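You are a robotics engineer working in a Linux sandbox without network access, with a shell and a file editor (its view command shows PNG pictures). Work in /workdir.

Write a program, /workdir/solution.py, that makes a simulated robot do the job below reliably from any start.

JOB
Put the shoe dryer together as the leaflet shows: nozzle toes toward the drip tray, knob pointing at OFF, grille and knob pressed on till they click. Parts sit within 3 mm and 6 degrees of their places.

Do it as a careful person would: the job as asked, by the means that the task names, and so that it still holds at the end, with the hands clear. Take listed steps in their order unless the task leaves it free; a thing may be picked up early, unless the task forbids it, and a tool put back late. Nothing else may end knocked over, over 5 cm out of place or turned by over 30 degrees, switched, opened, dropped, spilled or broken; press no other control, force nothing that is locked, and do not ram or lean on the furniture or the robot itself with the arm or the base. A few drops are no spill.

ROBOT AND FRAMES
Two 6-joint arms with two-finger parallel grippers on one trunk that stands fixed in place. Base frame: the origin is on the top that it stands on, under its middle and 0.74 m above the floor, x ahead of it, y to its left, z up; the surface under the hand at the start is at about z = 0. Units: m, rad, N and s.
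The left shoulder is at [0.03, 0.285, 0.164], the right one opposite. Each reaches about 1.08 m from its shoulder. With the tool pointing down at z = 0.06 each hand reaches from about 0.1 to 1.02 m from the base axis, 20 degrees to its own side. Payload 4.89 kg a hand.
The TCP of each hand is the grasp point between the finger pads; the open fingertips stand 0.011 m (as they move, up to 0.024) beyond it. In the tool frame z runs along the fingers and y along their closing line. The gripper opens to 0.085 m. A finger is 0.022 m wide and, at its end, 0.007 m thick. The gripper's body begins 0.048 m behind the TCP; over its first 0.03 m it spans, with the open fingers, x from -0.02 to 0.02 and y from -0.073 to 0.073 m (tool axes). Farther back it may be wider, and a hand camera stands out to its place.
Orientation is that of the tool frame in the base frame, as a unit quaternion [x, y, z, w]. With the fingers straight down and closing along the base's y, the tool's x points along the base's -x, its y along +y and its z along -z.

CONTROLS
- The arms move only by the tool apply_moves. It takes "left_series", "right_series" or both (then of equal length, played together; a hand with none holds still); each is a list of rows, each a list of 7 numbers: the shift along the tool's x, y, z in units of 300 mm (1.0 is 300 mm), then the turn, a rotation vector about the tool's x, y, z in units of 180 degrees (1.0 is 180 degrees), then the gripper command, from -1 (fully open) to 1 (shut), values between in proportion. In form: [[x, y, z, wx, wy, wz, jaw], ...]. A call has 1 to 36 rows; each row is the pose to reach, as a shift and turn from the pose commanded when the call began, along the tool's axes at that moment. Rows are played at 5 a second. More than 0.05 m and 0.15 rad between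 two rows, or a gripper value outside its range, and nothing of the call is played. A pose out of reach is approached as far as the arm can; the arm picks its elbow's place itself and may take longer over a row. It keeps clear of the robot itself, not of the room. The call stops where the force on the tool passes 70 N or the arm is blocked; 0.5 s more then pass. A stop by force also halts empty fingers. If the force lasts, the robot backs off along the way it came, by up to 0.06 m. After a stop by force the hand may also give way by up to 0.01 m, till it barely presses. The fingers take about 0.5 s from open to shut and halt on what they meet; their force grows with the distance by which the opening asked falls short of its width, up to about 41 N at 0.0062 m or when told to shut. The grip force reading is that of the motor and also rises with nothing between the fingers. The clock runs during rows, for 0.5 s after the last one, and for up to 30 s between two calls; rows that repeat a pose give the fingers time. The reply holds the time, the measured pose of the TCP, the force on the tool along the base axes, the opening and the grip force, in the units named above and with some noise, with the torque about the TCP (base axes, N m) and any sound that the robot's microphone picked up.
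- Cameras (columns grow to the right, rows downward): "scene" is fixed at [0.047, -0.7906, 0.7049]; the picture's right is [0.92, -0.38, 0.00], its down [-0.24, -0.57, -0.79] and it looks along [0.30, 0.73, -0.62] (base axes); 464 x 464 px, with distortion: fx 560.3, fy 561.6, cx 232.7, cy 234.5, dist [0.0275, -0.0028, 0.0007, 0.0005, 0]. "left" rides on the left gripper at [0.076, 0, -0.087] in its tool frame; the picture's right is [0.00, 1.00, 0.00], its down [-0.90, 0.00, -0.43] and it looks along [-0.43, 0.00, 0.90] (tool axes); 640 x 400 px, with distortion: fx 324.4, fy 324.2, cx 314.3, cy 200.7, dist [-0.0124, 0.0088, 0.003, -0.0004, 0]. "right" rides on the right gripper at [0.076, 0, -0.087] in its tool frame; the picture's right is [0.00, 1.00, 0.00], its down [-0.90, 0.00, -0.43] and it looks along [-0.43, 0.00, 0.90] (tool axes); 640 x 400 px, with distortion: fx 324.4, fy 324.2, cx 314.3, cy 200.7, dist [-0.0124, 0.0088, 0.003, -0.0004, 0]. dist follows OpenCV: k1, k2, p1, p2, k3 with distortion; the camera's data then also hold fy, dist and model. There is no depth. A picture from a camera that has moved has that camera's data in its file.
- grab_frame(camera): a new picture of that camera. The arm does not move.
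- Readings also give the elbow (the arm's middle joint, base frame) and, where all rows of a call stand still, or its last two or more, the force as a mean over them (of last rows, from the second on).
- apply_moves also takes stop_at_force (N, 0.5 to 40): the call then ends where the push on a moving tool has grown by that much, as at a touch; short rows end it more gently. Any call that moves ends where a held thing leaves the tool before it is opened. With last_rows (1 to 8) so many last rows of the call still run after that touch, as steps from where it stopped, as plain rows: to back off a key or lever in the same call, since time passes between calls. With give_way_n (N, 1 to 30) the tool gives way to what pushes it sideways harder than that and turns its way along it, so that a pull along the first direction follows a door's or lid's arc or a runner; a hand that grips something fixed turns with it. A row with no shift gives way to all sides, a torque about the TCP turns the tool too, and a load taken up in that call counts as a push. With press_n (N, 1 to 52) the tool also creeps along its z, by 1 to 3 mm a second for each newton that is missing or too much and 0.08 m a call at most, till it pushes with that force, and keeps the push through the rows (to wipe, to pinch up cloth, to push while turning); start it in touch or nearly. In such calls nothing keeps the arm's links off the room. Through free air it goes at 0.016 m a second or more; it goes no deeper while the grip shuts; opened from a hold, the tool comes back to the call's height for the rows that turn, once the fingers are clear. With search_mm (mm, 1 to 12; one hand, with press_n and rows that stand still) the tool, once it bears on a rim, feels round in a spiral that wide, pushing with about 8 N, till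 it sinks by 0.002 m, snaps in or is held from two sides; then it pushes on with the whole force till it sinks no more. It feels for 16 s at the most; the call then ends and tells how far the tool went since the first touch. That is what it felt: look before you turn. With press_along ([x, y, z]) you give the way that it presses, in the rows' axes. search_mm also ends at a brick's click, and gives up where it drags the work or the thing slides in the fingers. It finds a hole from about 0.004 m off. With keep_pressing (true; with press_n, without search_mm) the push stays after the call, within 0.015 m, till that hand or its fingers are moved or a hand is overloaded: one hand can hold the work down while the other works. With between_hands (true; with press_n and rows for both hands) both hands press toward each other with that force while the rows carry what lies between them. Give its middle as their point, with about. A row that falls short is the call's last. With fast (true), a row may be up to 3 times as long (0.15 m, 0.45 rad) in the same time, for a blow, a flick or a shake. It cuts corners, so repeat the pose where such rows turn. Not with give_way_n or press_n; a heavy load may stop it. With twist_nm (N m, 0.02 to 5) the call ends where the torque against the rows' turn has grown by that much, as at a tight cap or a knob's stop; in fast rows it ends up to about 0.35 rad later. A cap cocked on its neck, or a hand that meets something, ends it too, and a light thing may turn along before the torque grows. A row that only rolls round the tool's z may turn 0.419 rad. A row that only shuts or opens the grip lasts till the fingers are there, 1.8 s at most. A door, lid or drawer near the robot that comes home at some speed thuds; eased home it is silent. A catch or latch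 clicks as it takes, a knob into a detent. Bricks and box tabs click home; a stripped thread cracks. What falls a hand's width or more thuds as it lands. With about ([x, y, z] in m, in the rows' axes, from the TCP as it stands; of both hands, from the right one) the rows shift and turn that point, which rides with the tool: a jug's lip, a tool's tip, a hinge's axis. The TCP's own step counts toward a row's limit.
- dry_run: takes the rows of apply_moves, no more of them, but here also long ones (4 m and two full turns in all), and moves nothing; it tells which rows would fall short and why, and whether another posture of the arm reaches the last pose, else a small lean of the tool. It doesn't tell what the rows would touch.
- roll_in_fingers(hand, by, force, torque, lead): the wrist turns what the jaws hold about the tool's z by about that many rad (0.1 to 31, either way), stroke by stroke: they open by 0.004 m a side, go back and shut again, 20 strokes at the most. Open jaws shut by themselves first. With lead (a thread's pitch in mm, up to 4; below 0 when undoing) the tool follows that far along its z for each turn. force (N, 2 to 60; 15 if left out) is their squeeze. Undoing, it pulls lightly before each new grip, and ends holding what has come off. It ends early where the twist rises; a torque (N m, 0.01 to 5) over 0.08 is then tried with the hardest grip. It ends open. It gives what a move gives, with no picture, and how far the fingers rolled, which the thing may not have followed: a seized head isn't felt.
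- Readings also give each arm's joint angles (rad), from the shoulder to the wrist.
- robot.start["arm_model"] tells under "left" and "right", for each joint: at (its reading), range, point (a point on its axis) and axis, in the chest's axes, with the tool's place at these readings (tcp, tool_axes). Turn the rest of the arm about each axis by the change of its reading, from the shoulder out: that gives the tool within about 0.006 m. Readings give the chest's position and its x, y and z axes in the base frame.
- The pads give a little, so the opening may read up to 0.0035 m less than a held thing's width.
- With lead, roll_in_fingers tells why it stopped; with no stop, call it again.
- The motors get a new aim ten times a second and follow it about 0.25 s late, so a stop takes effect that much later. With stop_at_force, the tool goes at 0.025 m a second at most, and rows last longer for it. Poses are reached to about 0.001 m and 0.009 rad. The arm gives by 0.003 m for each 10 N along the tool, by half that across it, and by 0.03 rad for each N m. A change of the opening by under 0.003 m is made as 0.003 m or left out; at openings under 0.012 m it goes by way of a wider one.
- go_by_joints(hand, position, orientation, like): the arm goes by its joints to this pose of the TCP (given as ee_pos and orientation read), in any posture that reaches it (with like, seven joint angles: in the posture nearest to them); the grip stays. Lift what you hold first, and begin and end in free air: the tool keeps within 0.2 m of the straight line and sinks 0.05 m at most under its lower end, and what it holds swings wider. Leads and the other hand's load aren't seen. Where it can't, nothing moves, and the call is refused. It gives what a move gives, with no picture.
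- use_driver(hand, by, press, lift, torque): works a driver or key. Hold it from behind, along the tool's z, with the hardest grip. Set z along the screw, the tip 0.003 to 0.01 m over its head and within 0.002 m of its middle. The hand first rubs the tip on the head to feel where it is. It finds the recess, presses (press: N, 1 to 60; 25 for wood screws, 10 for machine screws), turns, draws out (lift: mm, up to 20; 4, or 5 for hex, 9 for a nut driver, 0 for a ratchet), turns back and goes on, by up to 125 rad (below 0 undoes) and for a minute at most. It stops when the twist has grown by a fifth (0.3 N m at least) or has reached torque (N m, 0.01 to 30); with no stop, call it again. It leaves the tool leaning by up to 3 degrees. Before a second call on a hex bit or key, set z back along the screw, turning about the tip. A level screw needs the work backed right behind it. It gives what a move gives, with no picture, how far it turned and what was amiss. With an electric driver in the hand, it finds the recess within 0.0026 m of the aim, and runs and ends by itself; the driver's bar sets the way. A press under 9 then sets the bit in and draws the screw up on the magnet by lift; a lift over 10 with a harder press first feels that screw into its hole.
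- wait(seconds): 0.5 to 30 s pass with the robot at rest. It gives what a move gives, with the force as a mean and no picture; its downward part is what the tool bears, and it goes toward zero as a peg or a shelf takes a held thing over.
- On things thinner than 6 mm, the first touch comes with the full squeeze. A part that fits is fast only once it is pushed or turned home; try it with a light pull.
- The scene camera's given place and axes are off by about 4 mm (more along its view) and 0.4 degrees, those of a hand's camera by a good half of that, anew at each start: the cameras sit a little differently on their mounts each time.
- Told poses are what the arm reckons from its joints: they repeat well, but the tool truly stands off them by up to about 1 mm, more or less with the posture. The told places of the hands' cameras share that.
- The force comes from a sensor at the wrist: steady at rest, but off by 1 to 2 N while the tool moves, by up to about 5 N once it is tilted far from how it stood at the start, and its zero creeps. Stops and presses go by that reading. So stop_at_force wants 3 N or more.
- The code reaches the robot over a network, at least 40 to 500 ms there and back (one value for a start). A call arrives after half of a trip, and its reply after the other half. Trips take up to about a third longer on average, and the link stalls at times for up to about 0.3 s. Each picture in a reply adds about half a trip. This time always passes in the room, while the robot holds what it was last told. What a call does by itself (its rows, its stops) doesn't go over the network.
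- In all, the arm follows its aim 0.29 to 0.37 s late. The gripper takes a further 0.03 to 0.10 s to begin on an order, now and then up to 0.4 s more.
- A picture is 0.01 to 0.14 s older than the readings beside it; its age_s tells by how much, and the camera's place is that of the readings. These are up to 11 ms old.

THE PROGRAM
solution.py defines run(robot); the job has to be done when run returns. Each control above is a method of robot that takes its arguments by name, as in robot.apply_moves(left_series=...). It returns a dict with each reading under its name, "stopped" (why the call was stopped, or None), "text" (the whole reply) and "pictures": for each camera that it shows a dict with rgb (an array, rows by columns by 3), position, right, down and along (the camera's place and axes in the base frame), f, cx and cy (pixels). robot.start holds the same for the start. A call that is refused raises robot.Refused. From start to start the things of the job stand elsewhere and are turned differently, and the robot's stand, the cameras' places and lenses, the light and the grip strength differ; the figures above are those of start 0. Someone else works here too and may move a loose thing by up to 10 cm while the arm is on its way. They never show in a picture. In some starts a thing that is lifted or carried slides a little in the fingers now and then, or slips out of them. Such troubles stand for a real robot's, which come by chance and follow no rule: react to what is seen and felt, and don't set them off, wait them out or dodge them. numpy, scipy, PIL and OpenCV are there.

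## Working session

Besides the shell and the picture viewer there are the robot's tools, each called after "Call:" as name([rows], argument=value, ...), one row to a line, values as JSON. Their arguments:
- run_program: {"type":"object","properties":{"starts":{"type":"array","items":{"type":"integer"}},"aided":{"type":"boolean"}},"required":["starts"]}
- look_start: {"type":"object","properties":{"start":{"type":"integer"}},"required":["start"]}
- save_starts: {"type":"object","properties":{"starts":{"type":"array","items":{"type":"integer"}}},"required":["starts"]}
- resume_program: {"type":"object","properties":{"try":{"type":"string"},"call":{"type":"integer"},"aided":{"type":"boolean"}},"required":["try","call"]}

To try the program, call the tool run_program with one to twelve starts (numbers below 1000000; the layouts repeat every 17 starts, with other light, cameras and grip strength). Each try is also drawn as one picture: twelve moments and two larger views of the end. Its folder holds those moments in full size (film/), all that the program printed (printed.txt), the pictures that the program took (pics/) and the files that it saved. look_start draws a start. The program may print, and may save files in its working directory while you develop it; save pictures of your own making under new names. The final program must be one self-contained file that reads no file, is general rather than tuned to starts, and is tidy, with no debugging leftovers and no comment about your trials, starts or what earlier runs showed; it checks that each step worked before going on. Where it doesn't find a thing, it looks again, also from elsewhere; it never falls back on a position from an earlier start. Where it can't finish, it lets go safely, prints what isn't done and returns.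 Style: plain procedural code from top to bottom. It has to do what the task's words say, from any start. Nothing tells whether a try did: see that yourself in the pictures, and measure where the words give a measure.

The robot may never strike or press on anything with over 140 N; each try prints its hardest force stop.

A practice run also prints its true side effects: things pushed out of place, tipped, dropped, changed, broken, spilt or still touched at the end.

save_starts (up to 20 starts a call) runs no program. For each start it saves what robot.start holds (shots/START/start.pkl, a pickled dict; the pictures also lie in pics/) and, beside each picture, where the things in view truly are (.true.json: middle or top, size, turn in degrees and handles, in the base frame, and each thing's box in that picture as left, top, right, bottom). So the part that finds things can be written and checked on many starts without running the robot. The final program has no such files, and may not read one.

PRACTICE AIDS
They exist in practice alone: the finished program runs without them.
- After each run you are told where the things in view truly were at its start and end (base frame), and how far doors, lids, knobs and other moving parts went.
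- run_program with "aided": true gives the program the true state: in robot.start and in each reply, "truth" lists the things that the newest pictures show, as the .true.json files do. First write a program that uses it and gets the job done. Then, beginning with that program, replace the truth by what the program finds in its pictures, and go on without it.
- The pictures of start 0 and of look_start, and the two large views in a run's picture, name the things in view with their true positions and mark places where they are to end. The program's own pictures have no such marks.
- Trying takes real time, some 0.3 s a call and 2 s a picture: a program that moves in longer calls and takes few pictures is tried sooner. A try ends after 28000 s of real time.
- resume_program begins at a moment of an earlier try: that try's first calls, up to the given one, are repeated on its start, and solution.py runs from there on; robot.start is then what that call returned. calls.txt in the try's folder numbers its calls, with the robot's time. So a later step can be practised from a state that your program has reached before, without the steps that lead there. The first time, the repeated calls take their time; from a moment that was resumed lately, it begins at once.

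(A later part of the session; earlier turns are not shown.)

```bash
cd /workdir; wc -l dev/p*.py dev/x_dev.py; cat dev/p1_arm.py dev/p2*.py
```

```text
  369 dev/p1_arm.py
  262 dev/p2_fit.py
   78 dev/p3_things.py
  219 dev/p4_find.py
  289 dev/p5_plan.py
  209 dev/p6_look.py
  391 dev/p7_job.py
   89 dev/x_dev.py
 1906 total
"""Assembles the shoe dryer as its leaflet shows.

The hand cameras find the table's walls, the leaflet, the dryer body and the loose parts by
fitting shape models to the pictures. Each part is then gripped by whichever arm gets at it,
measured in the fingers, lined up with its place, pushed home by feel and checked by sight.
Lengths are in metres. A pose is a 4 x 4 matrix, in the base frame unless it is said otherwise.
"""
import cv2
import numpy as np
from scipy.ndimage import maximum_filter
from scipy.spatial.transform import Rotation

HANDS = ("left", "right")
OTHER = {"left": "right", "right": "left"}
MIRROR = {"left": np.array([1.0, 1.0, 1.0]), "right": np.array([1.0, -1.0, 1.0])}
UP = np.array([0.0, 0.0, 1.0])
FULL_OPEN = 0.085

state = {}


class Trouble(Exception):
    """A step did not go as it should."""


# ---------------------------------------------------------------- poses

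def shift(x=0.0, y=0.0, z=0.0):
    pose = np.eye(4)
    pose[:3, 3] = x, y, z
    return pose


def turn(axis, degrees):
    pose = np.eye(4)
    pose[:3, :3] = Rotation.from_euler(axis, degrees, degrees=True).as_matrix()
    return pose


def inverse(pose):
    return np.linalg.inv(pose)


def carry(pose, points):
    return np.asarray(points) @ pose[:3, :3].T + pose[:3, 3]


def nudged(pose, step):
    """The pose shifted by step[:3] and turned about its own origin by the rotation vector step[3:]."""
    new = pose.copy()
    new[:3, :3] = Rotation.from_rotvec(step[3:]).as_matrix() @ pose[:3, :3]
    new[:3, 3] += step[:3]
    return new


def difference(pose, reference):
    """The step with which nudged() takes the reference to the pose."""
    spin = Rotation.from_matrix(pose[:3, :3] @ reference[:3, :3].T).as_rotvec()
    return np.r_[pose[:3, 3] - reference[:3, 3], spin]


def heading(pose):
    return np.degrees(np.arctan2(pose[1, 0], pose[0, 0]))


def unit(vectors):
    return vectors / np.maximum(np.linalg.norm(vectors, axis=-1, keepdims=True), 1e-12)


DOWN = turn("y", 180)


# ---------------------------------------------------------------- the arms

ARM_ROOT = np.array([0.06, 0.42, 0.164])
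UPPER_ARM, FOREARM, SIDE_STEP, WRIST, HAND_LENGTH = 0.425, 0.392, 0.134, 0.1, 0.242
JOINT_LOW = np.array([-2.9, -1.6, 0.15, -1.1, 0.35, -3.0])
JOINT_HIGH = np.array([2.9, 1.9, 2.82, 4.7, 2.79, 3.0])
LINK_RADII = np.repeat([0.068, 0.051, 0.068, 0.045, 0.048], [3, 8, 4, 8, 10])
SHOULDER_BALLS, FOREARM_BALLS, WRIST_BALLS = slice(0, 11), slice(15, 21), slice(23, 33)


def arm_shape(hand, joints):
    """Tool poses, and the middles of the balls that wrap the links, for rows of joint angles."""
    q = np.atleast_2d(joints)
    zero = np.zeros(len(q))
    ahead = np.stack([np.cos(q[:, 0]), -np.sin(q[:, 0]), zero], 1)
    aside = np.stack([np.sin(q[:, 0]), np.cos(q[:, 0]), zero], 1)
    pitch = q[:, 1] + q[:, 2] - q[:, 3]

    def way(angle):
        return np.sin(angle)[:, None] * ahead + np.cos(angle)[:, None] * UP

    def along(origin, direction, lengths):
        return origin[:, None] + direction[:, None] * np.array(lengths)[:, None]

    upper, fore, neck = way(q[:, 1]), way(q[:, 1] + q[:, 2]), way(pitch + np.pi / 2)
    axes = np.stack([ahead, aside, zero[:, None] + UP], 2)
    axes = axes @ Rotation.from_euler("YXZ", np.c_[pitch, q[:, 4] - np.pi / 2, q[:, 5]]).as_matrix() @ DOWN[:3, :3]
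    root = zero[:, None] + ARM_ROOT
    elbow = root + UPPER_ARM * upper
    wrist = elbow + FOREARM * fore
    head = wrist - SIDE_STEP * aside + WRIST * neck
    balls = np.concatenate([
        along(root, -aside, [0.08, 0.12, 0.155]),
        along(root - 0.138 * aside, upper, np.linspace(0.06, 0.365, 8)),
        along(elbow, -aside, [0.015, 0.06, 0.11, 0.155]),
        along(elbow - 0.007 * aside, fore, np.linspace(0.06, 0.35, 8)),
        along(wrist, aside, [0.018, -0.03, -0.075]),
        along(wrist - SIDE_STEP * aside, neck, [-0.025, 0.015, 0.055]),
        along(head, axes[:, :, 2], [-0.025, 0.015, 0.055, 0.095])], 1)
    mirror = MIRROR[hand]
    tools = np.tile(np.eye(4), (len(q), 1, 1))
    tools[:, :3, :3] = axes * mirror * mirror[:, None]
    tools[:, :3, 3] = (head + HAND_LENGTH * axes[:, :, 2]) * mirror
    return tools, balls * mirror


def joints_for(hand, tools):
    """Joint angles, elbow up, for tool poses; a row is NaN where its pose is out of reach."""
    tools = np.asarray(tools).reshape(-1, 4, 4)
    mirror = MIRROR[hand]
    axes = tools[:, :3, :3] * mirror * mirror[:, None]
    head = tools[:, :3, 3] * mirror - HAND_LENGTH * axes[:, :, 2] - ARM_ROOT
    radius = np.hypot(head[:, 0], head[:, 1])
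    with np.errstate(invalid="ignore"):
        pan = np.arctan2(head[:, 1], head[:, 0]) + np.arcsin(SIDE_STEP / np.maximum(radius, SIDE_STEP))
        local = Rotation.from_euler("z", -pan[:, None]).as_matrix() @ axes @ DOWN[:3, :3]
        pitch = np.arctan2(local[:, 0, 2], local[:, 2, 2])
        lean = -np.arcsin(np.clip(local[:, 1, 2], -1, 1))
        roll = np.arctan2(local[:, 1, 0], local[:, 1, 1])
        out = np.sqrt(radius ** 2 - SIDE_STEP ** 2) - WRIST * np.cos(pitch)
        high = head[:, 2] + WRIST * np.sin(pitch)
        elbow = np.arccos((out ** 2 + high ** 2 - UPPER_ARM ** 2 - FOREARM ** 2) / (2 * UPPER_ARM * FOREARM))
        lift = np.arctan2(out, high) - np.arctan2(FOREARM * np.sin(elbow), UPPER_ARM + FOREARM * np.cos(elbow))
    q = np.stack([-pan, lift, elbow, lift + elbow - pitch, lean + np.pi / 2, roll], 1)
    q[~(np.all((q > JOINT_LOW) & (q < JOINT_HIGH), 1) & (radius > 0.17))] = np.nan
    return q


def tip_reach(opening):
    """How far the fingertips stand beyond the TCP at this opening."""
    return np.sqrt(0.05715 ** 2 - (opening / 2 - 0.0049) ** 2) - 0.032


def hand_balls(opening):
    """Balls (x, y, z, radius) that wrap the gripper and its camera, in the tool frame."""
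    half, tip = opening / 2, tip_reach(opening)
    balls = [(0, 0, -0.125, 0.043), (0, 0, -0.098, 0.042), (0.055, 0, -0.113, 0.016)]
    for side in (1, -1):
        balls += [(0.084, 0.008 * side, -0.099, 0.026), (0, 0.016 * side, -0.068, 0.021),
                  (-0.044, 0.011 * side, -0.088, 0.018), (-0.044, 0.011 * side, -0.115, 0.018),
                  (0, side * (0.04 + 0.28 * half), -0.088, 0.021), (0, side * (0.025 + 0.7 * half), -0.064, 0.02)]
        for x in (-0.0072, 0.0, 0.0072):
            balls += [(x, side * (half + 0.0037), tip - back, 0.0039) for back in (0.0039, 0.011, 0.022)]
        for x in (-0.004, 0.004):
            balls += [(x, side * (half + 0.009), tip - back, 0.006) for back in (0.012, 0.022, 0.033)]
            balls += [(2.5 * x, side * (half + out), tip - 0.05, 0.01) for out in (0.007, 0.022)]
    return np.array(balls)


def joints_now(hand):
    return np.delete(np.array(state["reading"][hand + "_joint angles"], float), 2)


def tool_now(hand):
    pose = shift(*state["reading"][hand + "_ee_pos"])
    pose[:3, :3] = Rotation.from_quat(state["reading"][hand + "_orientation"]).as_matrix()
    return pose


def opening_now(hand):
    return float(np.clip(state["reading"][hand + "_grip_width"], 0, FULL_OPEN))


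def whole_arm(hand, joints=None):
    """All balls (x, y, z, radius) of an arm and its hand."""
    tools, links = arm_shape(hand, joints_now(hand) if joints is None else joints)
    grip = hand_balls(opening_now(hand))
    grip = grip[grip[:, 3] > 0.005]
    return np.r_[np.c_[links[0], LINK_RADII], np.c_[carry(tools[0], grip[:, :3]), grip[:, 3]]]


# ---------------------------------------------------------------- keeping clear

def block(pose, half_x, half_y, low, high, rounding=0.0, berth=0.0):
    """An obstacle: a prism with rounded corners, and the extra berth that it is given."""
    return pose @ shift(z=(low + high) / 2), np.array([half_x, half_y, (high - low) / 2]), rounding, berth


FIXTURES = [block(shift(), 0.052, 0.052, 0, 0.09, 0.052, 0.006),
            block(shift(-0.02), 0.095, 0.026, 0.085, 0.12, 0.01, 0.006),
            block(shift(z=0.1) @ turn("y", -15), 0.026, 0.026, 0, 1.0, 0.026, 0.012)]
FIXTURES += [block(shift(0.06, y), radius, radius, 0, top, radius, 0.006)
             for y in (0.42, -0.42) for radius, top in ((0.076, 0.05), (0.064, 0.228))]
OWN_FOOT = {"left": (3, 4), "right": (5, 6)}


def block_distance(obstacle, points):
    pose, half, rounding, berth = obstacle
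    over = np.abs((points - pose[:3, 3]) @ pose[:3, :3]) - half
    flat = over[..., :2] + rounding
    flat = np.linalg.norm(np.maximum(flat, 0), axis=-1) + np.minimum(flat.max(-1), 0) - rounding
    high = over[..., 2]
    return np.hypot(np.maximum(flat, 0), np.maximum(high, 0)) + np.minimum(np.maximum(flat, high), 0) - berth


def ball_distance(points, radii, balls):
    """For each row of points, the least gap between their balls and the given ones."""
    square = (points ** 2).sum(-1)[..., None] + (balls[..., None, :, :3] ** 2).sum(-1)
    square = square - 2 * points @ np.swapaxes(balls[..., :3], -1, -2)
    return (np.sqrt(np.maximum(square, 0)) - radii[:, None] - balls[..., None, :, 3]).min((-1, -2))


def clearance(hand, joints, obstacles, opening, load=None, other_arm=None):
    """For each row of joint angles, the least room that the arm, the hand and its load have to spare."""
    joints = np.atleast_2d(joints)
    room = np.full(len(joints), -1.0)
    valid = ~np.isnan(joints).any(1)
    if not valid.any():
        return room
    tools, links = arm_shape(hand, joints[valid])
    grip = hand_balls(opening)
    grip[:, 3] += np.where(grip[:, 3] > 0.012, 0.003, 0.0)
    bare = len(LINK_RADII) + len(grip)
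    if load is not None:
        grip = np.r_[grip, load]
    points = np.concatenate([links, grip[:, :3] @ np.swapaxes(tools[:, :3, :3], 1, 2) + tools[:, None, :3, 3]], 1)
    radii = np.r_[LINK_RADII + 0.006, grip[:, 3]]
    gaps = np.minimum(state["far wall"] - points[..., 0], state["left wall"] - points[..., 1]) - 0.004
    gaps = np.minimum(gaps, points[..., 1] + 0.95)
    gaps[:, :bare] = np.minimum(gaps[:, :bare], points[:, :bare, 2] + 0.002)
    for index, obstacle in enumerate(FIXTURES + obstacles):
        pose, half = obstacle[:2]
        near = ((points - pose[:3, 3]) ** 2).sum(-1) < (np.linalg.norm(half) + radii + 0.06) ** 2
        near[:, :WRIST_BALLS.start if index in OWN_FOOT[hand] else 4] = False
        if near.any():
            gaps[near] = np.minimum(gaps[near], block_distance(obstacle, points[near]))
    gaps -= radii
    least = gaps.min(1)
    own = np.concatenate([links, np.broadcast_to(LINK_RADII[:, None], links.shape[:2] + (1,))], 2)
    coarse = np.flatnonzero((radii > 0.005) | (np.arange(len(radii)) >= bare))
    for first, balls in ((WRIST_BALLS.start, SHOULDER_BALLS), (WRIST_BALLS.stop, FOREARM_BALLS)):
< truncated lines 279-400 >
...model_joints(hand):
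    """The joint angles at which the arm model gives the measured tool pose."""
    joints = joints_for(hand, tool_now(hand))[0]
    return joints if np.abs(joints - joints_now(hand)).max() < 0.05 else joints_now(hand)


# ---------------------------------------------------------------- shape models

TONES = {"dark": (-0.33, -0.33, -0.33), "light": (0.33, 0.33, 0.33), "pale": (-0.6, 0.0, 1.0),
         "slate": (-1.4, 0.0, 0.9), "blue": (-0.7, 0.0, 0.7), "red": (0.7, -0.7, 0.0), "green": (-1.1, 0.8, -0.05), "any": (0.0, 0.0, 0.0)}


def ring(half_x, half_y, z, rounding=0.0, x=0.0, y=0.0, facets=4):
    """A rounded rectangle, counterclockwise seen from above."""
    points = []
    for corner, (sx, sy) in enumerate(((1, 1), (-1, 1), (-1, -1), (1, -1))):
        for angle in np.linspace(0, np.pi / 2, facets + 1 if rounding else 1) + corner * np.pi / 2:
            points.append((x + sx * (half_x - rounding) + rounding * np.cos(angle),
                           y + sy * (half_y - rounding) + rounding * np.sin(angle), z))
    return np.array(points)


def circle(radius, z, x=0.0, y=0.0, facets=36):
    angles = np.arange(facets) * 2 * np.pi / facets
    return np.c_[x + radius * np.cos(angles), y + radius * np.sin(angles), np.full(facets, z)]


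def prism(lower, top, tone, creases=False):
    return lower, np.c_[lower[:, :2], np.full(len(lower), top)], tone, creases


def build_model(solids, marks=()):
    """Solids are convex (lower ring, upper ring, tone, whether the upper rim shows as a crease).

    Marks are (ring, tone) on upward faces. The model lists their edges, each with the normals
    of the two faces that meet in it, and the planes that bound each solid.
    """
    edges, hulls = [], []
    for index, (lower, upper, tone, creases) in enumerate(solids):
        lower_next, upper_next = np.roll(lower, -1, 0), np.roll(upper, -1, 0)
        sides = unit(np.cross(upper_next - lower, upper - lower_next))
        caps = unit(np.array([-np.cross(lower, lower_next).sum(0), np.cross(upper, upper_next).sum(0)]))
        normals = np.r_[sides, caps]
        hulls.append(np.c_[normals, (np.r_[lower, upper] @ normals.T).max(0)])
        for k in range(len(lower)):
            edges += [(lower[k], lower_next[k], sides[k], caps[0], TONES[tone], (index, 0, 0)),
                      (upper[k], upper_next[k], sides[k], caps[1], TONES[tone], (index, creases, 0)),
                      (lower[k], upper[k], sides[k], sides[k - 1], TONES[tone], (index, 0, 0))]
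    for points, tone in marks:
        for a, b in zip(points, np.roll(points, -1, 0)):
            edges.append((a, b, unit(np.cross(b - a, UP)), UP, TONES[tone], (-1, 0, 1)))
    model = dict(zip(("from", "to", "side", "cap", "tone", "role"), np.array(edges, float).transpose(1, 0, 2)))
    width = max(len(hull) for hull in hulls)
    model["hulls"] = np.array([np.r_[hull, np.repeat(hull[:1], width - len(hull), 0)] for hull in hulls])
    model["solid tones"] = np.array([TONES[solid[2]] for solid in solids])
    model["rings"] = [np.r_[solid[0], solid[1]] for solid in solids]
    model["corners"] = np.concatenate(model["rings"])
    model["middle"] = (model["corners"].min(0) + model["corners"].max(0)) / 2
    model["half"] = np.ptp(model["corners"], axis=0) / 2
    return model


def pierce(model, eye, points):
    """Where the rays from the eye (at 0) to the points (at 1) enter each solid; inf where they miss it."""
    hulls = model["hulls"]
    slope = np.tensordot(points - eye, hulls[..., :3], (1, 2))
    slope[np.abs(slope) < 1e-12] = 1e-12
    reach = (hulls[..., 3] - hulls[..., :3] @ eye) / slope
    enter = np.where(slope < 0, reach, 0).max(-1)
    return np.where(enter < np.where(slope > 0, reach, np.inf).min(-1), enter, np.inf)


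def outline(model, eye, spacing):
    """Points on the model's edges that show from the eye: place, direction, outward way, tone and edge number."""
    ray = eye - (model["from"] + model["to"]) / 2
    side, cap = (model["side"] * ray).sum(1) > 0, (model["cap"] * ray).sum(1) > 0
    owner, crease, mark = model["role"].T
    chosen = np.flatnonzero(np.where(mark > 0, cap, (side != cap) | (side & cap & (crease > 0))))
    ends = np.cumsum(np.linalg.norm(model["to"][chosen] - model["from"][chosen], axis=1))
    stations = np.arange(spacing / 2, ends[-1], spacing)
    slot = np.searchsorted(ends, stations)
    edge = chosen[slot]
    direction = unit(model["to"][edge] - model["from"][edge])
    points = model["to"][edge] - direction * (ends[slot] - stations)[:, None]
    across = unit(np.cross(direction, points - eye))
    outward = model["side"][edge] + model["cap"][edge] * (side != cap)[edge, None] * (mark[edge, None] == 0)
    outward = across * np.sign((across * outward).sum(1))[:, None]
    enter = pierce(model, eye, points + 0.0005 * outward)
    rim = ((side != cap) & (mark == 0))[edge]
    alike = (model["tone"][edge, None] == model["solid tones"]).all(-1) & rim[:, None]
    foreign = owner[edge, None] != np.arange(len(model["hulls"]))
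    keep = ~(foreign & ((enter < 0.99) | (alike & np.isfinite(enter)))).any(1)
    tones = model["tone"][edge] * (rim | (mark[edge] > 0))[:, None]
    return points[keep], direction[keep], outward[keep], tones[keep], edge[keep]


# ---------------------------------------------------------------- pictures

def camera_pose(view):
    return view["tool"] @ state["mount"][view["hand"]]


def project(view, points, camera=None):
    """Pixels and depths of points."""
    camera = camera_pose(view) if camera is None else camera
    local = (points - camera[:3, 3]) @ camera[:3, :3]
    depth = local[..., 2]
    x, y = np.moveaxis(np.clip(local[..., :2] / np.maximum(depth, 1e-3)[..., None], -3, 3), -1, 0)
    k1, k2, p1, p2, k3 = view["dist"]
    r2 = np.minimum(x * x + y * y, 2.0)
    gain = 1 + r2 * (k1 + r2 * (k2 + r2 * k3))
    u = x * gain + 2 * p1 * x * y + p2 * (r2 + 2 * x * x)
    v = y * gain + p1 * (r2 + 2 * y * y) + 2 * p2 * x * y
    return np.stack([u * view["f"] + view["cx"], v * view["fy"] + view["cy"]], -1), depth


def sample(image, pixels):
    """The image's values at a two-dimensional array of pixel places."""
    return cv2.remap(image, pixels.astype(np.float32), None, cv2.INTER_LINEAR, borderMode=cv2.BORDER_REPLICATE)


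def in_sight(view, points, others=()):
    """Which points lie in the picture with neither the robot nor one of the other things in front of them."""
    pixels, depth = project(view, points)
    rows, columns = view["cover"].shape
    u, v = np.moveaxis(np.round(pixels).astype(int), -1, 0)
    clear = (u > 3) & (v > 3) & (u < columns - 4) & (v < rows - 4) & (depth > 0.02)
    clear &= depth < view["cover"][np.clip(v, 0, rows - 1), np.clip(u, 0, columns - 1)]
    clear[clear] = ~hidden(camera_pose(view)[:3, 3], points[clear], [*others, *view["load"]])
    return clear


def hidden(eye, points, others):
    """Which points have one of the things between them and the eye."""
    covered = np.zeros(len(points), bool)
    rays = unit(points - eye)
    for thing in others:
        model, back = MODELS[thing["kind"]], inverse(thing["pose"])
        towards = carry(thing["pose"], model["middle"]) - eye
        near = np.flatnonzero(towards @ towards - (rays @ towards) ** 2 < model["half"] @ model["half"])
        if len(near):
            covered[near] |= (pierce(model, carry(back, eye), carry(back, points[near])) < 0.99).any(1)
    return covered


def finger_shapes(opening):
    """Corner points of convex pieces that cover the fingers, in the tool frame."""
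    half, tip = opening / 2, tip_reach(opening)
    pieces = []
    for side in (1, -1):
        for wide, inner, outer, back, front in ((0.0115, 0.0, 0.008, 0.04, 0.0), (0.01, 0.006, 0.016, 0.05, 0.006),
                                                (0.015, 0.004, 0.036, 0.06, 0.036), (0.021, -0.004, 0.045, 0.075, 0.043)):
            pieces.append(np.array([(x, side * (half + y), tip - z)
                                    for x in (-wide, wide) for y in (inner, outer) for z in (back, front)]))
    return pieces


def make_view(hand, picture):
    """A picture with its camera's data, the tool's pose and the depth at which the robot covers each pixel."""
    told = shift(*picture["position"])
    told[:3, :3] = Rotation.from_matrix(np.array([picture[k] for k in ("right", "down", "along")]).T).as_matrix()
    if hand not in state["told mount"]:
        state["told mount"][hand] = state["mount"][hand] = inverse(tool_now(hand)) @ told
    view = {key: picture[key] for key in ("f", "fy", "cx", "cy", "dist")}
    view.update(hand=hand, tool=tool_now(hand), opening=opening_now(hand), load=[])
    view["tool"][:3, :3] = told[:3, :3] @ state["told mount"][hand][:3, :3].T
    view["image"] = cv2.GaussianBlur(np.asarray(picture["rgb"], np.float32), (0, 0), 0.6)
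    cover = np.full(view["image"].shape[:2], np.inf, np.float32)
    mast = [(-0.27 * z, 0, 0.1 + z, 0.026) for z in np.arange(0, 0.8, 0.025)]
    mast += [(x, 0, 0.103, 0.03) for x in np.arange(-0.1, 0.07, 0.02)] + [(0, 0, z, 0.053) for z in (0.015, 0.06)]
    feet = [(0.06, y, z, 0.066 if z else 0.076) for y in (0.42, -0.42) for z in np.arange(7) * 0.03]
    balls = np.r_[mast, feet, whole_arm(hand)[:WRIST_BALLS.start], whole_arm(OTHER[hand])]
    shell = unit(np.array([(x, y, z) for x in (-1, 0, 1) for y in (-1, 0, 1) for z in (-1, 0, 1) if x or y or z]))
    pixels, depths = project(view, balls[:, None, :3] + 1.05 * balls[:, 3:, None] * shell)
    for k in np.argsort(-depths.mean(1)):
        if depths[k].min() > 0.02:
            cv2.fillConvexPoly(cover, cv2.convexHull(pixels[k].astype(np.int32)), float(depths[k].min()))
    fingers = np.zeros(cover.shape, np.uint8)
    for piece in finger_shapes(view["opening"]):
        pixels = project(view, carry(view["tool"], piece))[0]
        cv2.fillConvexPoly(fingers, cv2.convexHull(np.round(pixels).astype(np.int32)), 1)
    rim = 7 if hand in state["calibrated"] else 25
    cover[cv2.dilate(fingers, np.ones((rim, rim), np.uint8)) > 0] = 0
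    view["cover"] = cover
    return view


def take_view(hand):
    view = make_view(hand, state["robot"].grab_frame(camera=hand)["pictures"][hand])
    held = state["held"].get(hand)
    if held:
        view["load"] = [{"kind": held["kind"], "pose": view["tool"] @ held["in hand"]}]
    return view


# ---------------------------------------------------------------- fitting models to edges

def edge_profiles(view, model, pose, others, span):
    """For each visible edge point, how well an edge of the right tone shows at each offset across it."""
    camera = camera_pose(view)
    eye = carry(inverse(pose), camera[:3, 3])
    distance = np.linalg.norm(eye - model["middle"])
    spacing = max(2.5 * distance / view["f"], np.linalg.norm(model["half"]) / 45)
    local, direction, outward, tones, edge = outline(model, eye, spacing)
    points = carry(pose, local)
    keep = np.ones(len(points), bool) if others is None else in_sight(view, points, others)
    found = {"all": len(points), "points": points[keep], "local": local[keep], "edge": edge[keep]}
    if keep.sum() < 6:
        return None
    points, tones = points[keep], tones[keep]
    pixels, depth = project(view, points)
    tangent = unit(project(view, points + 1e-4 * direction[keep] @ pose[:3, :3].T)[0] - pixels)
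    normal = tangent[:, ::-1] * [1, -1]
    away = project(view, points + 1e-4 * outward[keep] @ pose[:3, :3].T)[0] - pixels
    normal *= np.where((normal * away).sum(1) < 0, -1, 1)[:, None]
    offsets = np.arange(-span - 2, span + 2.1, 0.5)
    line = pixels[:, None] + offsets[:, None] * normal[:, None]
    colours = sum(sample(view["image"], line + k * tangent[:, None]) for k in (-1.2, 0, 1.2)) / 3
    steep = np.linalg.norm(colours[:, 5:-3] - colours[:, 3:-5], axis=-1)
    logs = np.log(colours + 8)
    tone = np.einsum("nsc,nc->ns", logs[:, :-8] - logs[:, 8:], tones)
    tone = np.where(tones.any(1)[:, None], tone, 0.5 * np.linalg.norm(logs[:, :-8] - logs[:, 8:], axis=-1))
    before, here, after = steep[:, :-2], steep[:, 1:-1], steep[:, 2:]
    peak = (here > before) & (here >= after)
    found["offsets"] = offsets[5:-5] + 0.25 * (before - after) / np.minimum(before - 2 * here + after, -1e-6) * peak
    clear = np.clip(tone[:, 1:-1] / 0.12 - 0.25, 0, 1) * np.clip(here / 4 - 0.4, 0, 1)
    found["merit"] = peak * clear * np.sqrt(here / (here.max(1, keepdims=True) + 1e-6))
    scaled = (pixels - [view["cx"], view["cy"]]) / view["f"]
    pull = np.c_[normal, -(normal * scaled).sum(1)] @ camera[:3, :3].T * (view["f"] / depth)[:, None]
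    found.update(pixels=pixels, normal=normal, slope=np.c_[pull, np.cross(points - pose[:3, 3], pull)])
    return found


def fit_model(views, model, pose, spread, others=(), spans=(7, 4, 3), anchor=None):
    """Moves the model onto the edges in the views.

    spread is how far (shifts and turns, base axes) the pose may be from the anchor, by default the
    given pose. The result has the pose, the share of the visible edge points that lie on an edge
    (support), the share of the points that are visible (seen), and the pose's information matrix.
    """
    anchor = pose if anchor is None else anchor
    prior = np.diag(1 / np.square(spread)) if np.ndim(spread) == 1 else np.linalg.inv(spread)
    result = {"pose": pose, "support": 0.0, "seen": 0.0, "information": np.zeros((6, 6)), "each": [None] * len(views)}
    for span in spans:
        profiles = [edge_profiles(view, model, pose, others, span) for view in views]
        used = [found for found in profiles if found]
        if not used:
            return result
        offsets, merit, slope = (np.concatenate([found[key] for found in used]) for key in ("offsets", "merit", "slope"))
        rows, step, lag = np.arange(len(slope)), np.zeros(6), difference(pose, anchor)
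        for width in np.geomspace(0.6 * span, max(0.6, 0.15 * span), 7):
            miss = offsets - (slope @ step)[:, None]
            best = np.argmax(merit / (1 + (miss / width) ** 2), 1)
            miss = miss[rows, best]
            weight = merit[rows, best] / (1 + (miss / width) ** 2) ** 2
            information = slope.T @ (slope * weight[:, None]) / max(width, 0.8) ** 2
            pull = slope.T @ (weight * miss) / max(width, 0.8) ** 2
            step += np.linalg.solve(information + prior, pull - prior @ (lag + step))
        pose = nudged(pose, step)
    good = (np.abs(miss) < 1.3) & (merit[rows, best] > 0.25)
    cuts = np.cumsum([len(found["slope"]) for found in used])[:-1]
    for found, hits, place, share in zip(used, *(np.split(x, cuts) for x in (good, offsets[rows, best], weight))):
        found.update(good=hits, place=place, weight=share)
    result.update(pose=pose, support=good.mean(), information=information, each=profiles,
                  seen=max(len(found["slope"]) / found["all"] for found in used))
    return result
```

```bash
cd /workdir; cat dev/p3*.py dev/p4*.py
```

```text
# ---------------------------------------------------------------- the things

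def slanted_ring(back, front, half_x, rounding):
    """A cross-section of the nozzle between a point (y, z) on its back and one on its front."""
    (y, z), (dy, dz) = np.add(back, front) / 2, np.subtract(back, front)
    half_y = np.hypot(dy, dz) / 2
    section = ring(half_x, half_y, 0, min(rounding, half_y - 1e-4), facets=3)
    return carry(shift(0, y, z) @ turn("x", np.degrees(np.arctan2(dz, dy))), section)


NOZZLE_RINGS = [ring(0.018, 0.026, z, 0.0097, facets=3) for z in (0, 0.024)] + [
    slanted_ring(row[:2], row[2:4], *row[4:]) for row in 0.001 * np.array([
        (20.75, 44.35, -25.1, 41.8, 19.6, 11.4), (12.0, 65.0, -28.85, 55.6, 20.2, 13.3),
        (-2.1, 82.1, -32.5, 67.3, 20.8, 12.1), (-17.6, 93.1, -40.2, 74.9, 19.4, 10.9),
        (-33.25, 97.9, -46.55, 79.7, 18.2, 9.0), (-42.9, 98.1, -51.1, 84.2, 14.5, 7.2),
        (-50.0, 96.5, -54.2, 87.25, 9.75, 4.6)])]

LEAFLET_FACE = shift(0, -0.0964, 0.0065) @ turn("x", 60) @ shift(y=0.1495)

MODELS = {
    "leaflet": build_model([(*(carry(LEAFLET_FACE, ring(0.2097, 0.1495, z)) for z in (-0.005, 0)), "light", False)]),
    "leaflet foot": build_model([prism(ring(0.2097, 0.02, 0, y=-0.077), 0.005, "light")]),
    "body": build_model(
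        [prism(ring(0.1598, 0.0598, 0.0045, 0.0118), 0.0594, "pale"), prism(ring(0.148, 0.0325, 0.002, y=-0.0875), 0.0244, "pale")]
        + [prism(ring(0.0145, 0.0225, 0.06, 0.0062, x=x), 0.077, "dark") for x in (0.12, -0.12)],
        [(ring(0.00736, 0.0354, 0.0595, x=-0.07), "dark"), (circle(0.0359, 0.0595), "dark")]),
    "filter": build_model([prism(ring(0.00695, 0.0347, 0), 0.0535, "green", True)]),
    "wheel": build_model([prism(circle(0.032, 0), 0.0029, "red"), prism(circle(0.008, 0.0029, facets=20), 0.0266, "any", True)]),
    "knob": build_model([prism(circle(0.0153, 0, facets=28), 0.0182, "dark")], [(ring(0.0016, 0.00695, 0.0203, y=0.00795), "light")]),
    "grille": build_model(
        [prism(circle(0.035, 0), 0.005, "dark"), prism(circle(0.0409, 0.005), 0.0097, "dark"),
         prism(circle(0.0091, 0.0097, facets=20), 0.023, "any")], [(circle(0.0328, 0.0098), "any")]),
    "tray": build_model([(ring(0.1297, 0.0223, 0, 0.005), ring(0.13, 0.0223, 0.0208, 0.005), "blue", False)]),
    "tube": build_model(
        [prism(ring(0.018, 0.026, 0, 0.0099), 0.075, "slate", True), prism(ring(0.01465, 0.0226, 0.075, 0.0062), 0.0908, "slate"),
         (ring(0.01465, 0.0226, 0.0908, 0.0062), ring(0.0124, 0.0202, 0.095, 0.0041), "slate", False)],
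        [(ring(0.01185, 0.0199, 0.0951, 0.0036), "dark")]),
    "nozzle": build_model([(lower, upper, "blue", False) for lower, upper in zip(NOZZLE_RINGS, NOZZLE_RINGS[1:])]),
}

# For each kind: its colour class, the turn after which it looks the same (0 if it is round),
# and the directions in its own frame that point up when it rests on the table, upright first.
KINDS = {
    "body": ("grey", 360, [(0, 0, 1)]),
    "leaflet": ("not table", 360, [(0, 0, 1)]),
    "leaflet foot": ("not table", 360, [(0, 0, 1)]),
    "tray": ("blue", 180, [(0, 0, 1), (0, 1, 0)]),
    "nozzle": ("blue", 360, [(0, 0, 1), (1, 0, 0.03), (-1, 0, 0.03), (0, 0.952, 0.306), (0, -0.92, -0.39)]),
    "wheel": ("red", 0, [(0, 0, 1)]),
    "filter": ("green", 180, [(0, 0, 1), (1, 0, 0), (0, 1, 0)]),
    "grille": ("dark", 0, [(0, 0, 1)]),
    "tube": ("dark", 180, [(0, 0, 1), (1, 0, 0), (0, 1, 0), (0, 0, -1)]),
    "knob": ("dark", 0, [(0, 0, 1), (1, 0, 0)]),
}


def resting(kind, up):
    """The pose of a thing that rests on the table with its middle over the origin."""
    pose = np.eye(4)
    pose[:3, :3] = Rotation.align_vectors([UP], [unit(np.array(up, float))])[0].as_matrix()
    corners = carry(pose, MODELS[kind]["corners"])
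    return shift(*-(corners.min(0) + corners.max(0))[:2] / 2, 0 if up[2] == 1 else -corners[:, 2].min()) @ pose


def model_distance(kind, pose, points):
    """About how far the points lie outside the thing; below zero inside it."""
    hulls = MODELS[kind]["hulls"]
    local = carry(inverse(pose), points)
    return np.min([(local @ hull[:, :3].T - hull[:, 3]).max(-1) for hull in hulls], 0)


def middle(thing):
    return carry(thing["pose"], MODELS[thing["kind"]]["middle"])


def is_upright(pose):
    return pose[2, 2] > 0.98

# ---------------------------------------------------------------- finding things

CELL = 0.005
LAYERS = np.array([0.003, 0.009, 0.018, 0.034, 0.052, 0.072, 0.09])
VOXELS = np.stack(np.meshgrid(LAYERS, np.arange(-0.08, 0.8, CELL), np.arange(-0.7, 0.72, CELL), indexing="ij"), -1)[..., [1, 2, 0]]
COLOURS = ("grey", "dark", "blue", "red", "green", "not table")
STANDING = (0.006, 0.006, 1e-6, 1e-6, 1e-6, 0.2)
TOPPLED = (0.006, 0.006, 0.0003, 0.01, 0.01, 0.2)


def ramp(values, low, high):
    return np.clip((values - low) / (high - low), 0, 1)


def colour_classes(view):
    """How well each pixel fits each colour class, judged against the colour of the table top."""
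    if "classes" not in view:
        logs = np.log(view["image"] + 8)
        tints = logs @ np.array([[1 / 3, -1, -0.5], [1 / 3, 0, 1], [1 / 3, 1, -0.5]], np.float32)
        ground = VOXELS[0, 8:118:2, 45:245:2].reshape(-1, 3)
        ground = ground[in_sight(view, ground)]
        if len(ground) > 200 or view["hand"] not in state["table tint"]:
            top = sample(tints, project(view, ground)[0][None])[0]
            top = top[np.abs(top[:, 2] - np.median(top[:, 2])) < 0.06]
            state["table tint"][view["hand"]] = np.median(top[top[:, 1] < np.percentile(top[:, 1], 20) + 0.06], 0)
        bright, blue, green = np.moveaxis(tints - state["table tint"][view["hand"]], -1, 0)
        plain = ramp(blue, 0.55, 0.45) * ramp(np.abs(green), 0.17, 0.11)
        grey = plain * np.maximum(ramp(blue, 0.06, 0.13), ramp(bright, -0.65, -0.95))
        dark = grey * ramp(bright, 0.05, -0.25)
        view["classes"] = np.stack([
            grey, dark, ramp(blue, 0.42, 0.58), ramp(green, -0.13, -0.22) * ramp(blue, 0.1, -0.1),
            np.maximum(ramp(green, 0.08, 0.2), 0.15 * dark), 1 - plain + grey], -1).astype(np.float16)
    return view["classes"]


def colours_at(views, points, others=()):
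    """The mean fit to each colour class of the pixels on which the points show, and in how many views they show."""
    total, count = np.zeros((len(points), len(COLOURS)), np.float32), np.zeros(len(points), np.float32)
    for view in views:
        seen = np.flatnonzero(in_sight(view, points, others))
        u, v = np.round(project(view, points[seen])[0]).astype(int).T
        total[seen] += colour_classes(view)[v, u]
        count[seen] += 1
    return total / (count[:, None] + 0.2), count


def measure_table(views, others):
    """Sets the limits of the work space at the dark gaps along the table's edges, where these show."""
    for name, way, first, margin in (("left wall", (0, 1), 0.48, 0.003), ("far wall", (1, 0), 0.6, 0.003),
                                     ("right edge", (0, -1), 0.42, 0.0)):
        across = np.arange(first, first + 0.3, 0.002)
        along = np.arange(-0.1, 0.68, 0.01) if way[1] else np.arange(-0.5, 0.55, 0.01)
        points = across[:, None, None] * np.r_[way, 0] + along[:, None] * np.abs(np.r_[way[::-1], 0])
        drops, seen = 0, 0
        for view in views:
            shown = in_sight(view, points.reshape(-1, 3), others).reshape(points.shape[:2])
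            shown = shown[:-3] & shown[3:]
            light = np.log(sample(view["image"], project(view, points)[0]).mean(-1) + 8)
            drops, seen = drops + (shown * np.clip(light[:-3] - light[3:], -0.6, 0.6)).sum(1), seen + shown.sum(1)
        drops = drops / (seen + 15)
        if drops.max() > 0.15:
            state[name] = across[np.argmax(drops > 0.75 * drops.max())] + 0.003 + margin


def colour_votes(views, others):
    """For each colour class, its share in the views of each voxel over the table."""
    x, y = VOXELS[..., 0], VOXELS[..., 1]
    inside = (x < state["far wall"]) & (y < state["left wall"]) & (y > -state["right edge"])
    votes = np.zeros(inside.shape + (len(COLOURS) + 1,), np.float32)
    colours, count = colours_at(views, VOXELS[inside], others)
    votes[inside] = np.c_[colours, 0.3 + 0.7 * (count > 0)]
    return {name: np.ascontiguousarray(votes[..., k]) for k, name in enumerate(COLOURS + ("seen",))}


def likely_poses(votes, kind, up):
    """(score, pose) wherever the thing's colour fills its shape and ends around it."""
    colour, period, _ = KINDS[kind]
    rest = resting(kind, up)
    size = np.linalg.norm(MODELS[kind]["half"])
    cells = np.arange(-int(size / CELL) - 4, int(size / CELL) + 5) * CELL
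    points = np.stack(np.meshgrid(LAYERS, cells, cells, indexing="ij"), -1)[..., [1, 2, 0]]
    yaws = np.arange(0, (period if abs(up[2]) == 1 else 360) or 1, 6 if size > 0.1 else 15)
    scores = []
    for yaw in yaws:
        distance = model_distance(kind, turn("z", yaw) @ rest, points)
        inside = distance < 0.001
        around = (distance > 0.005) & (distance < 0.017) & inside.any((1, 2))[:, None, None]
        around = np.float32(0.6 * around / around.sum())
        pairs = [*zip(votes[colour], np.float32(inside / inside.sum()) - around), (votes["seen"][0], around.sum(0))]
        scores.append(sum(cv2.filter2D(layer, -1, kernel, borderType=cv2.BORDER_CONSTANT)
                          for layer, kernel in pairs if kernel.any()) - 0.6)
    scores = np.array(scores)
    peaks = (scores == maximum_filter(scores, (3, 7, 7), mode="wrap")) & (scores > 0.15)
    return [(scores[k, i, j], shift(*VOXELS[0, i, j, :2]) @ turn("z", yaws[k]) @ rest) for k, i, j in np.argwhere(peaks)]


def aim_pointer(views, pose, others):
    """The knob's pose, turned about its axis so that its pointer lies on the light line of its top."""
    angles = np.arange(0, 360, 4)
    line = [(0, y, 0.0203) for y in (0.005, 0.008, 0.011)]
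    points = np.array([carry(pose @ turn("z", angle), line) for angle in angles])
    light = np.zeros(len(angles))
    for view in views:
        if in_sight(view, points.reshape(-1, 3), others).all():
            values = np.log(sample(view["image"], project(view, points)[0]).mean(-1) + 8).mean(1)
            light += (values - np.median(values)) / np.linalg.norm(camera_pose(view)[:3, 3] - pose[:3, 3]) ** 2
    return pose @ turn("z", angles[np.argmax(light)])


def fit_thing(views, kind, pose, others, spans=(10, 6, 3), spread=None):
    """Fits a thing near the pose; the result's worth also counts whether the thing's colour fills its outline."""
    model = MODELS[kind]
    spread = spread or (TOPPLED if kind == "nozzle" and not is_upright(pose) else STANDING)
    views = [view for view in views if in_sight(view, carry(pose, model["corners"][::3])).any()]
    fit = fit_model(views, model, pose, spread, others, spans)
    if kind == "knob" and is_upright(pose):
        fit = fit_model(views, model, aim_pointer(views, fit["pose"], others), spread, others, (3, 3))
    core = np.concatenate([0.8 * corners[::2] + 0.2 * corners.mean(0) for corners in model["rings"]])
    colours, count = colours_at(views, carry(fit["pose"], core), others)
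    filled = colours[:, COLOURS.index(KINDS[kind][0])] @ count / max(count.sum(), 1)
    fit["worth"] = fit["support"] * ramp(filled, 0.08, 0.25) * ramp(fit["seen"], 0.15, 0.55)
    return fit


def overlaps(thing, things):
    core = np.concatenate([0.6 * corners[::2] + 0.4 * corners.mean(0) for corners in MODELS[thing["kind"]]["rings"]])
    core = np.r_[carry(thing["pose"], core), [middle(thing)]]
    return (any(model_distance(other["kind"], other["pose"], core).min() < -0.001 for other in things)
            or any(block_distance(fixture, core).min() < -0.008 for fixture in FIXTURES))


def best_fit(views, kind, pose, others):
    """The best of several fits that start at and around the pose."""
    best = fit_thing(views, kind, pose, others)
    if 0.2 < best["worth"] < 0.85:
        tries = [fit_thing(views, kind, shift(x, y) @ best["pose"], others, (6, 4, 3))
                 for x, y in ((0.006, 0), (-0.006, 0), (0, 0.006), (0, -0.006))]
        if KINDS[kind][1] and best["worth"] < 0.7:
            tries += [fit_thing(views, kind, nudged(pose, np.array([0, 0, 0, 0, 0, yaw])), others, (16, 10, 6, 3)) for yaw in (-0.45, 0, 0.45)]
        best = max([best] + tries, key=lambda fit: fit["worth"])
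    return {"kind": kind, "pose": best["pose"], "worth": best["worth"]}


def detect(views, votes, kind, wanted, known, least):
    """Up to the wanted number of things of a kind, besides the known things. Upright ones are tried first."""
    found, fits = [], []
    for ups, enough in ((KINDS[kind][2][:1], max(least, 0.8)), (KINDS[kind][2][1:], least)):
        hints = sorted((hint for up in ups for hint in likely_poses(votes, kind, up)), key=lambda hint: -hint[0])
        tried = 0
        for _, pose in hints:
            if len(found) == wanted or tried >= 3 + 3 * wanted + 2 * len(ups):
                break
            if not overlaps({"kind": kind, "pose": pose}, known + found):
                tried += 1
                fits.append(best_fit(views, kind, pose, known + found))
                if fits[-1]["worth"] > 0.88 and not overlaps(fits[-1], known + found):
                    found.append(fits[-1])
        for fit in sorted(fits, key=lambda fit: -fit["worth"]):
            if len(found) < wanted and fit["worth"] > enough and not overlaps(fit, known + found):
                found.append(fit)
        if len(found) == wanted:
            break
    return found


def detect_leaflet(views, body, least):
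    """The leaflet, if the views show it, found by the straight foot of its board."""
    hints = sorted(likely_poses(colour_votes(views, [body]), "leaflet foot", (0, 0, 1)), key=lambda hint: -hint[0])
    fits = [fit_thing(views, "leaflet", pose @ shift(x), [body]) for _, pose in hints[:8] for x in np.arange(-0.04, 0.05, 0.02)]
    found = [{"kind": "leaflet", "pose": fit["pose"], "worth": fit["support"] * ramp(fit["seen"], 0.1, 0.25)} for fit in fits]
    return sorted((one for one in found if one["worth"] > least), key=lambda one: -one["worth"])[:1]


# ---------------------------------------------------------------- calibrating the hand cameras

PAD_FRAME = np.array([[0, 0, 1, 0], [0, -1, 0, 0], [1, 0, 0, 0], [0, 0, 0, 1.0]])
PADS = build_model([prism(ring(0.0171, 0.0025, 0.0112, x=-0.0094, y=y), 0.0113, "pale") for y in (0.0467, -0.0467)])


def fit_pads(views):
    """A view of the open fingers against a blurred background, and the pads' pose as it shows them."""
    still = dict(views[0], image=np.median([view["image"] for view in views], 0))
    starts = [still["tool"] @ shift(x, y, z) @ PAD_FRAME for x in (-0.003, 0, 0.003) for y in (-0.003, 0, 0.003)
              for z in (-0.003, 0, 0.003)]
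    fits = [fit_model([still], PADS, start, [0.003] * 3 + [0.006] * 3, None, (8, 4, 3)) for start in starts]
    return still, max(fits, key=lambda fit: fit["support"])["pose"]


def calibrate(hand, views, body, others):
    """Corrects the camera's place on the hand, from views of the body and of the open finger pads.

    Gives the body's pose as this camera now sees it, and how well the views agree with it.
    """
    still, pads = fit_pads(views)
    pads = inverse(camera_pose(still)) @ pads
    for spans in ((12, 7, 4, 3), (4, 3)):
        mount = state["mount"][hand]
        normal = np.diag(1 / np.square([0.003] * 3 + [0.005] * 3 + [0.01, 0.01, 0.03]))
        pull = -normal @ np.r_[difference(mount, state["told mount"][hand]), 0, 0, 0]
        sightings = [(view, body, fit_model([view], MODELS["body"], body, [0.004] * 3 + [0.015] * 3, others, spans),
                      [4e-4, 4e-4, 5e-4, 0.004, 0.004, 0.001]) for view in views]
        sightings.append((still, still["tool"] @ PAD_FRAME,
                          fit_model([still], PADS, camera_pose(still) @ pads, [0.003] * 3 + [0.006] * 3, None, (3, 3)),
                          [1e-4] * 3 + [0.008] * 3))
        for view, pose, fit, noise in sightings:
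            if fit["support"] > 0.65 and fit["seen"] > 0.4:
                axes, lever = view["tool"][:3, :3], pose[:3, 3] - camera_pose(view)[:3, 3]
                slope = np.zeros((6, 9))
                slope[:3, :3] = slope[3:, 3:6] = -axes
                slope[:3, 3:6] = -np.cross(axes.T, lever).T
                slope[[0, 1, 5], [6, 7, 8]] = view is not still
                weight = np.linalg.inv(np.linalg.inv(fit["information"] + np.eye(6)) + np.diag(np.square(noise)))
                normal += slope.T @ weight @ slope
                pull += slope.T @ weight @ difference(fit["pose"], pose)
        step = np.linalg.solve(normal, pull)
        state["mount"][hand] = nudged(mount, step[:6])
        body = nudged(body, np.array([step[6], step[7], 0, 0, 0, step[8]]))
    return body, fit_model(views, MODELS["body"], body, STANDING, others, (3,))["support"]
```

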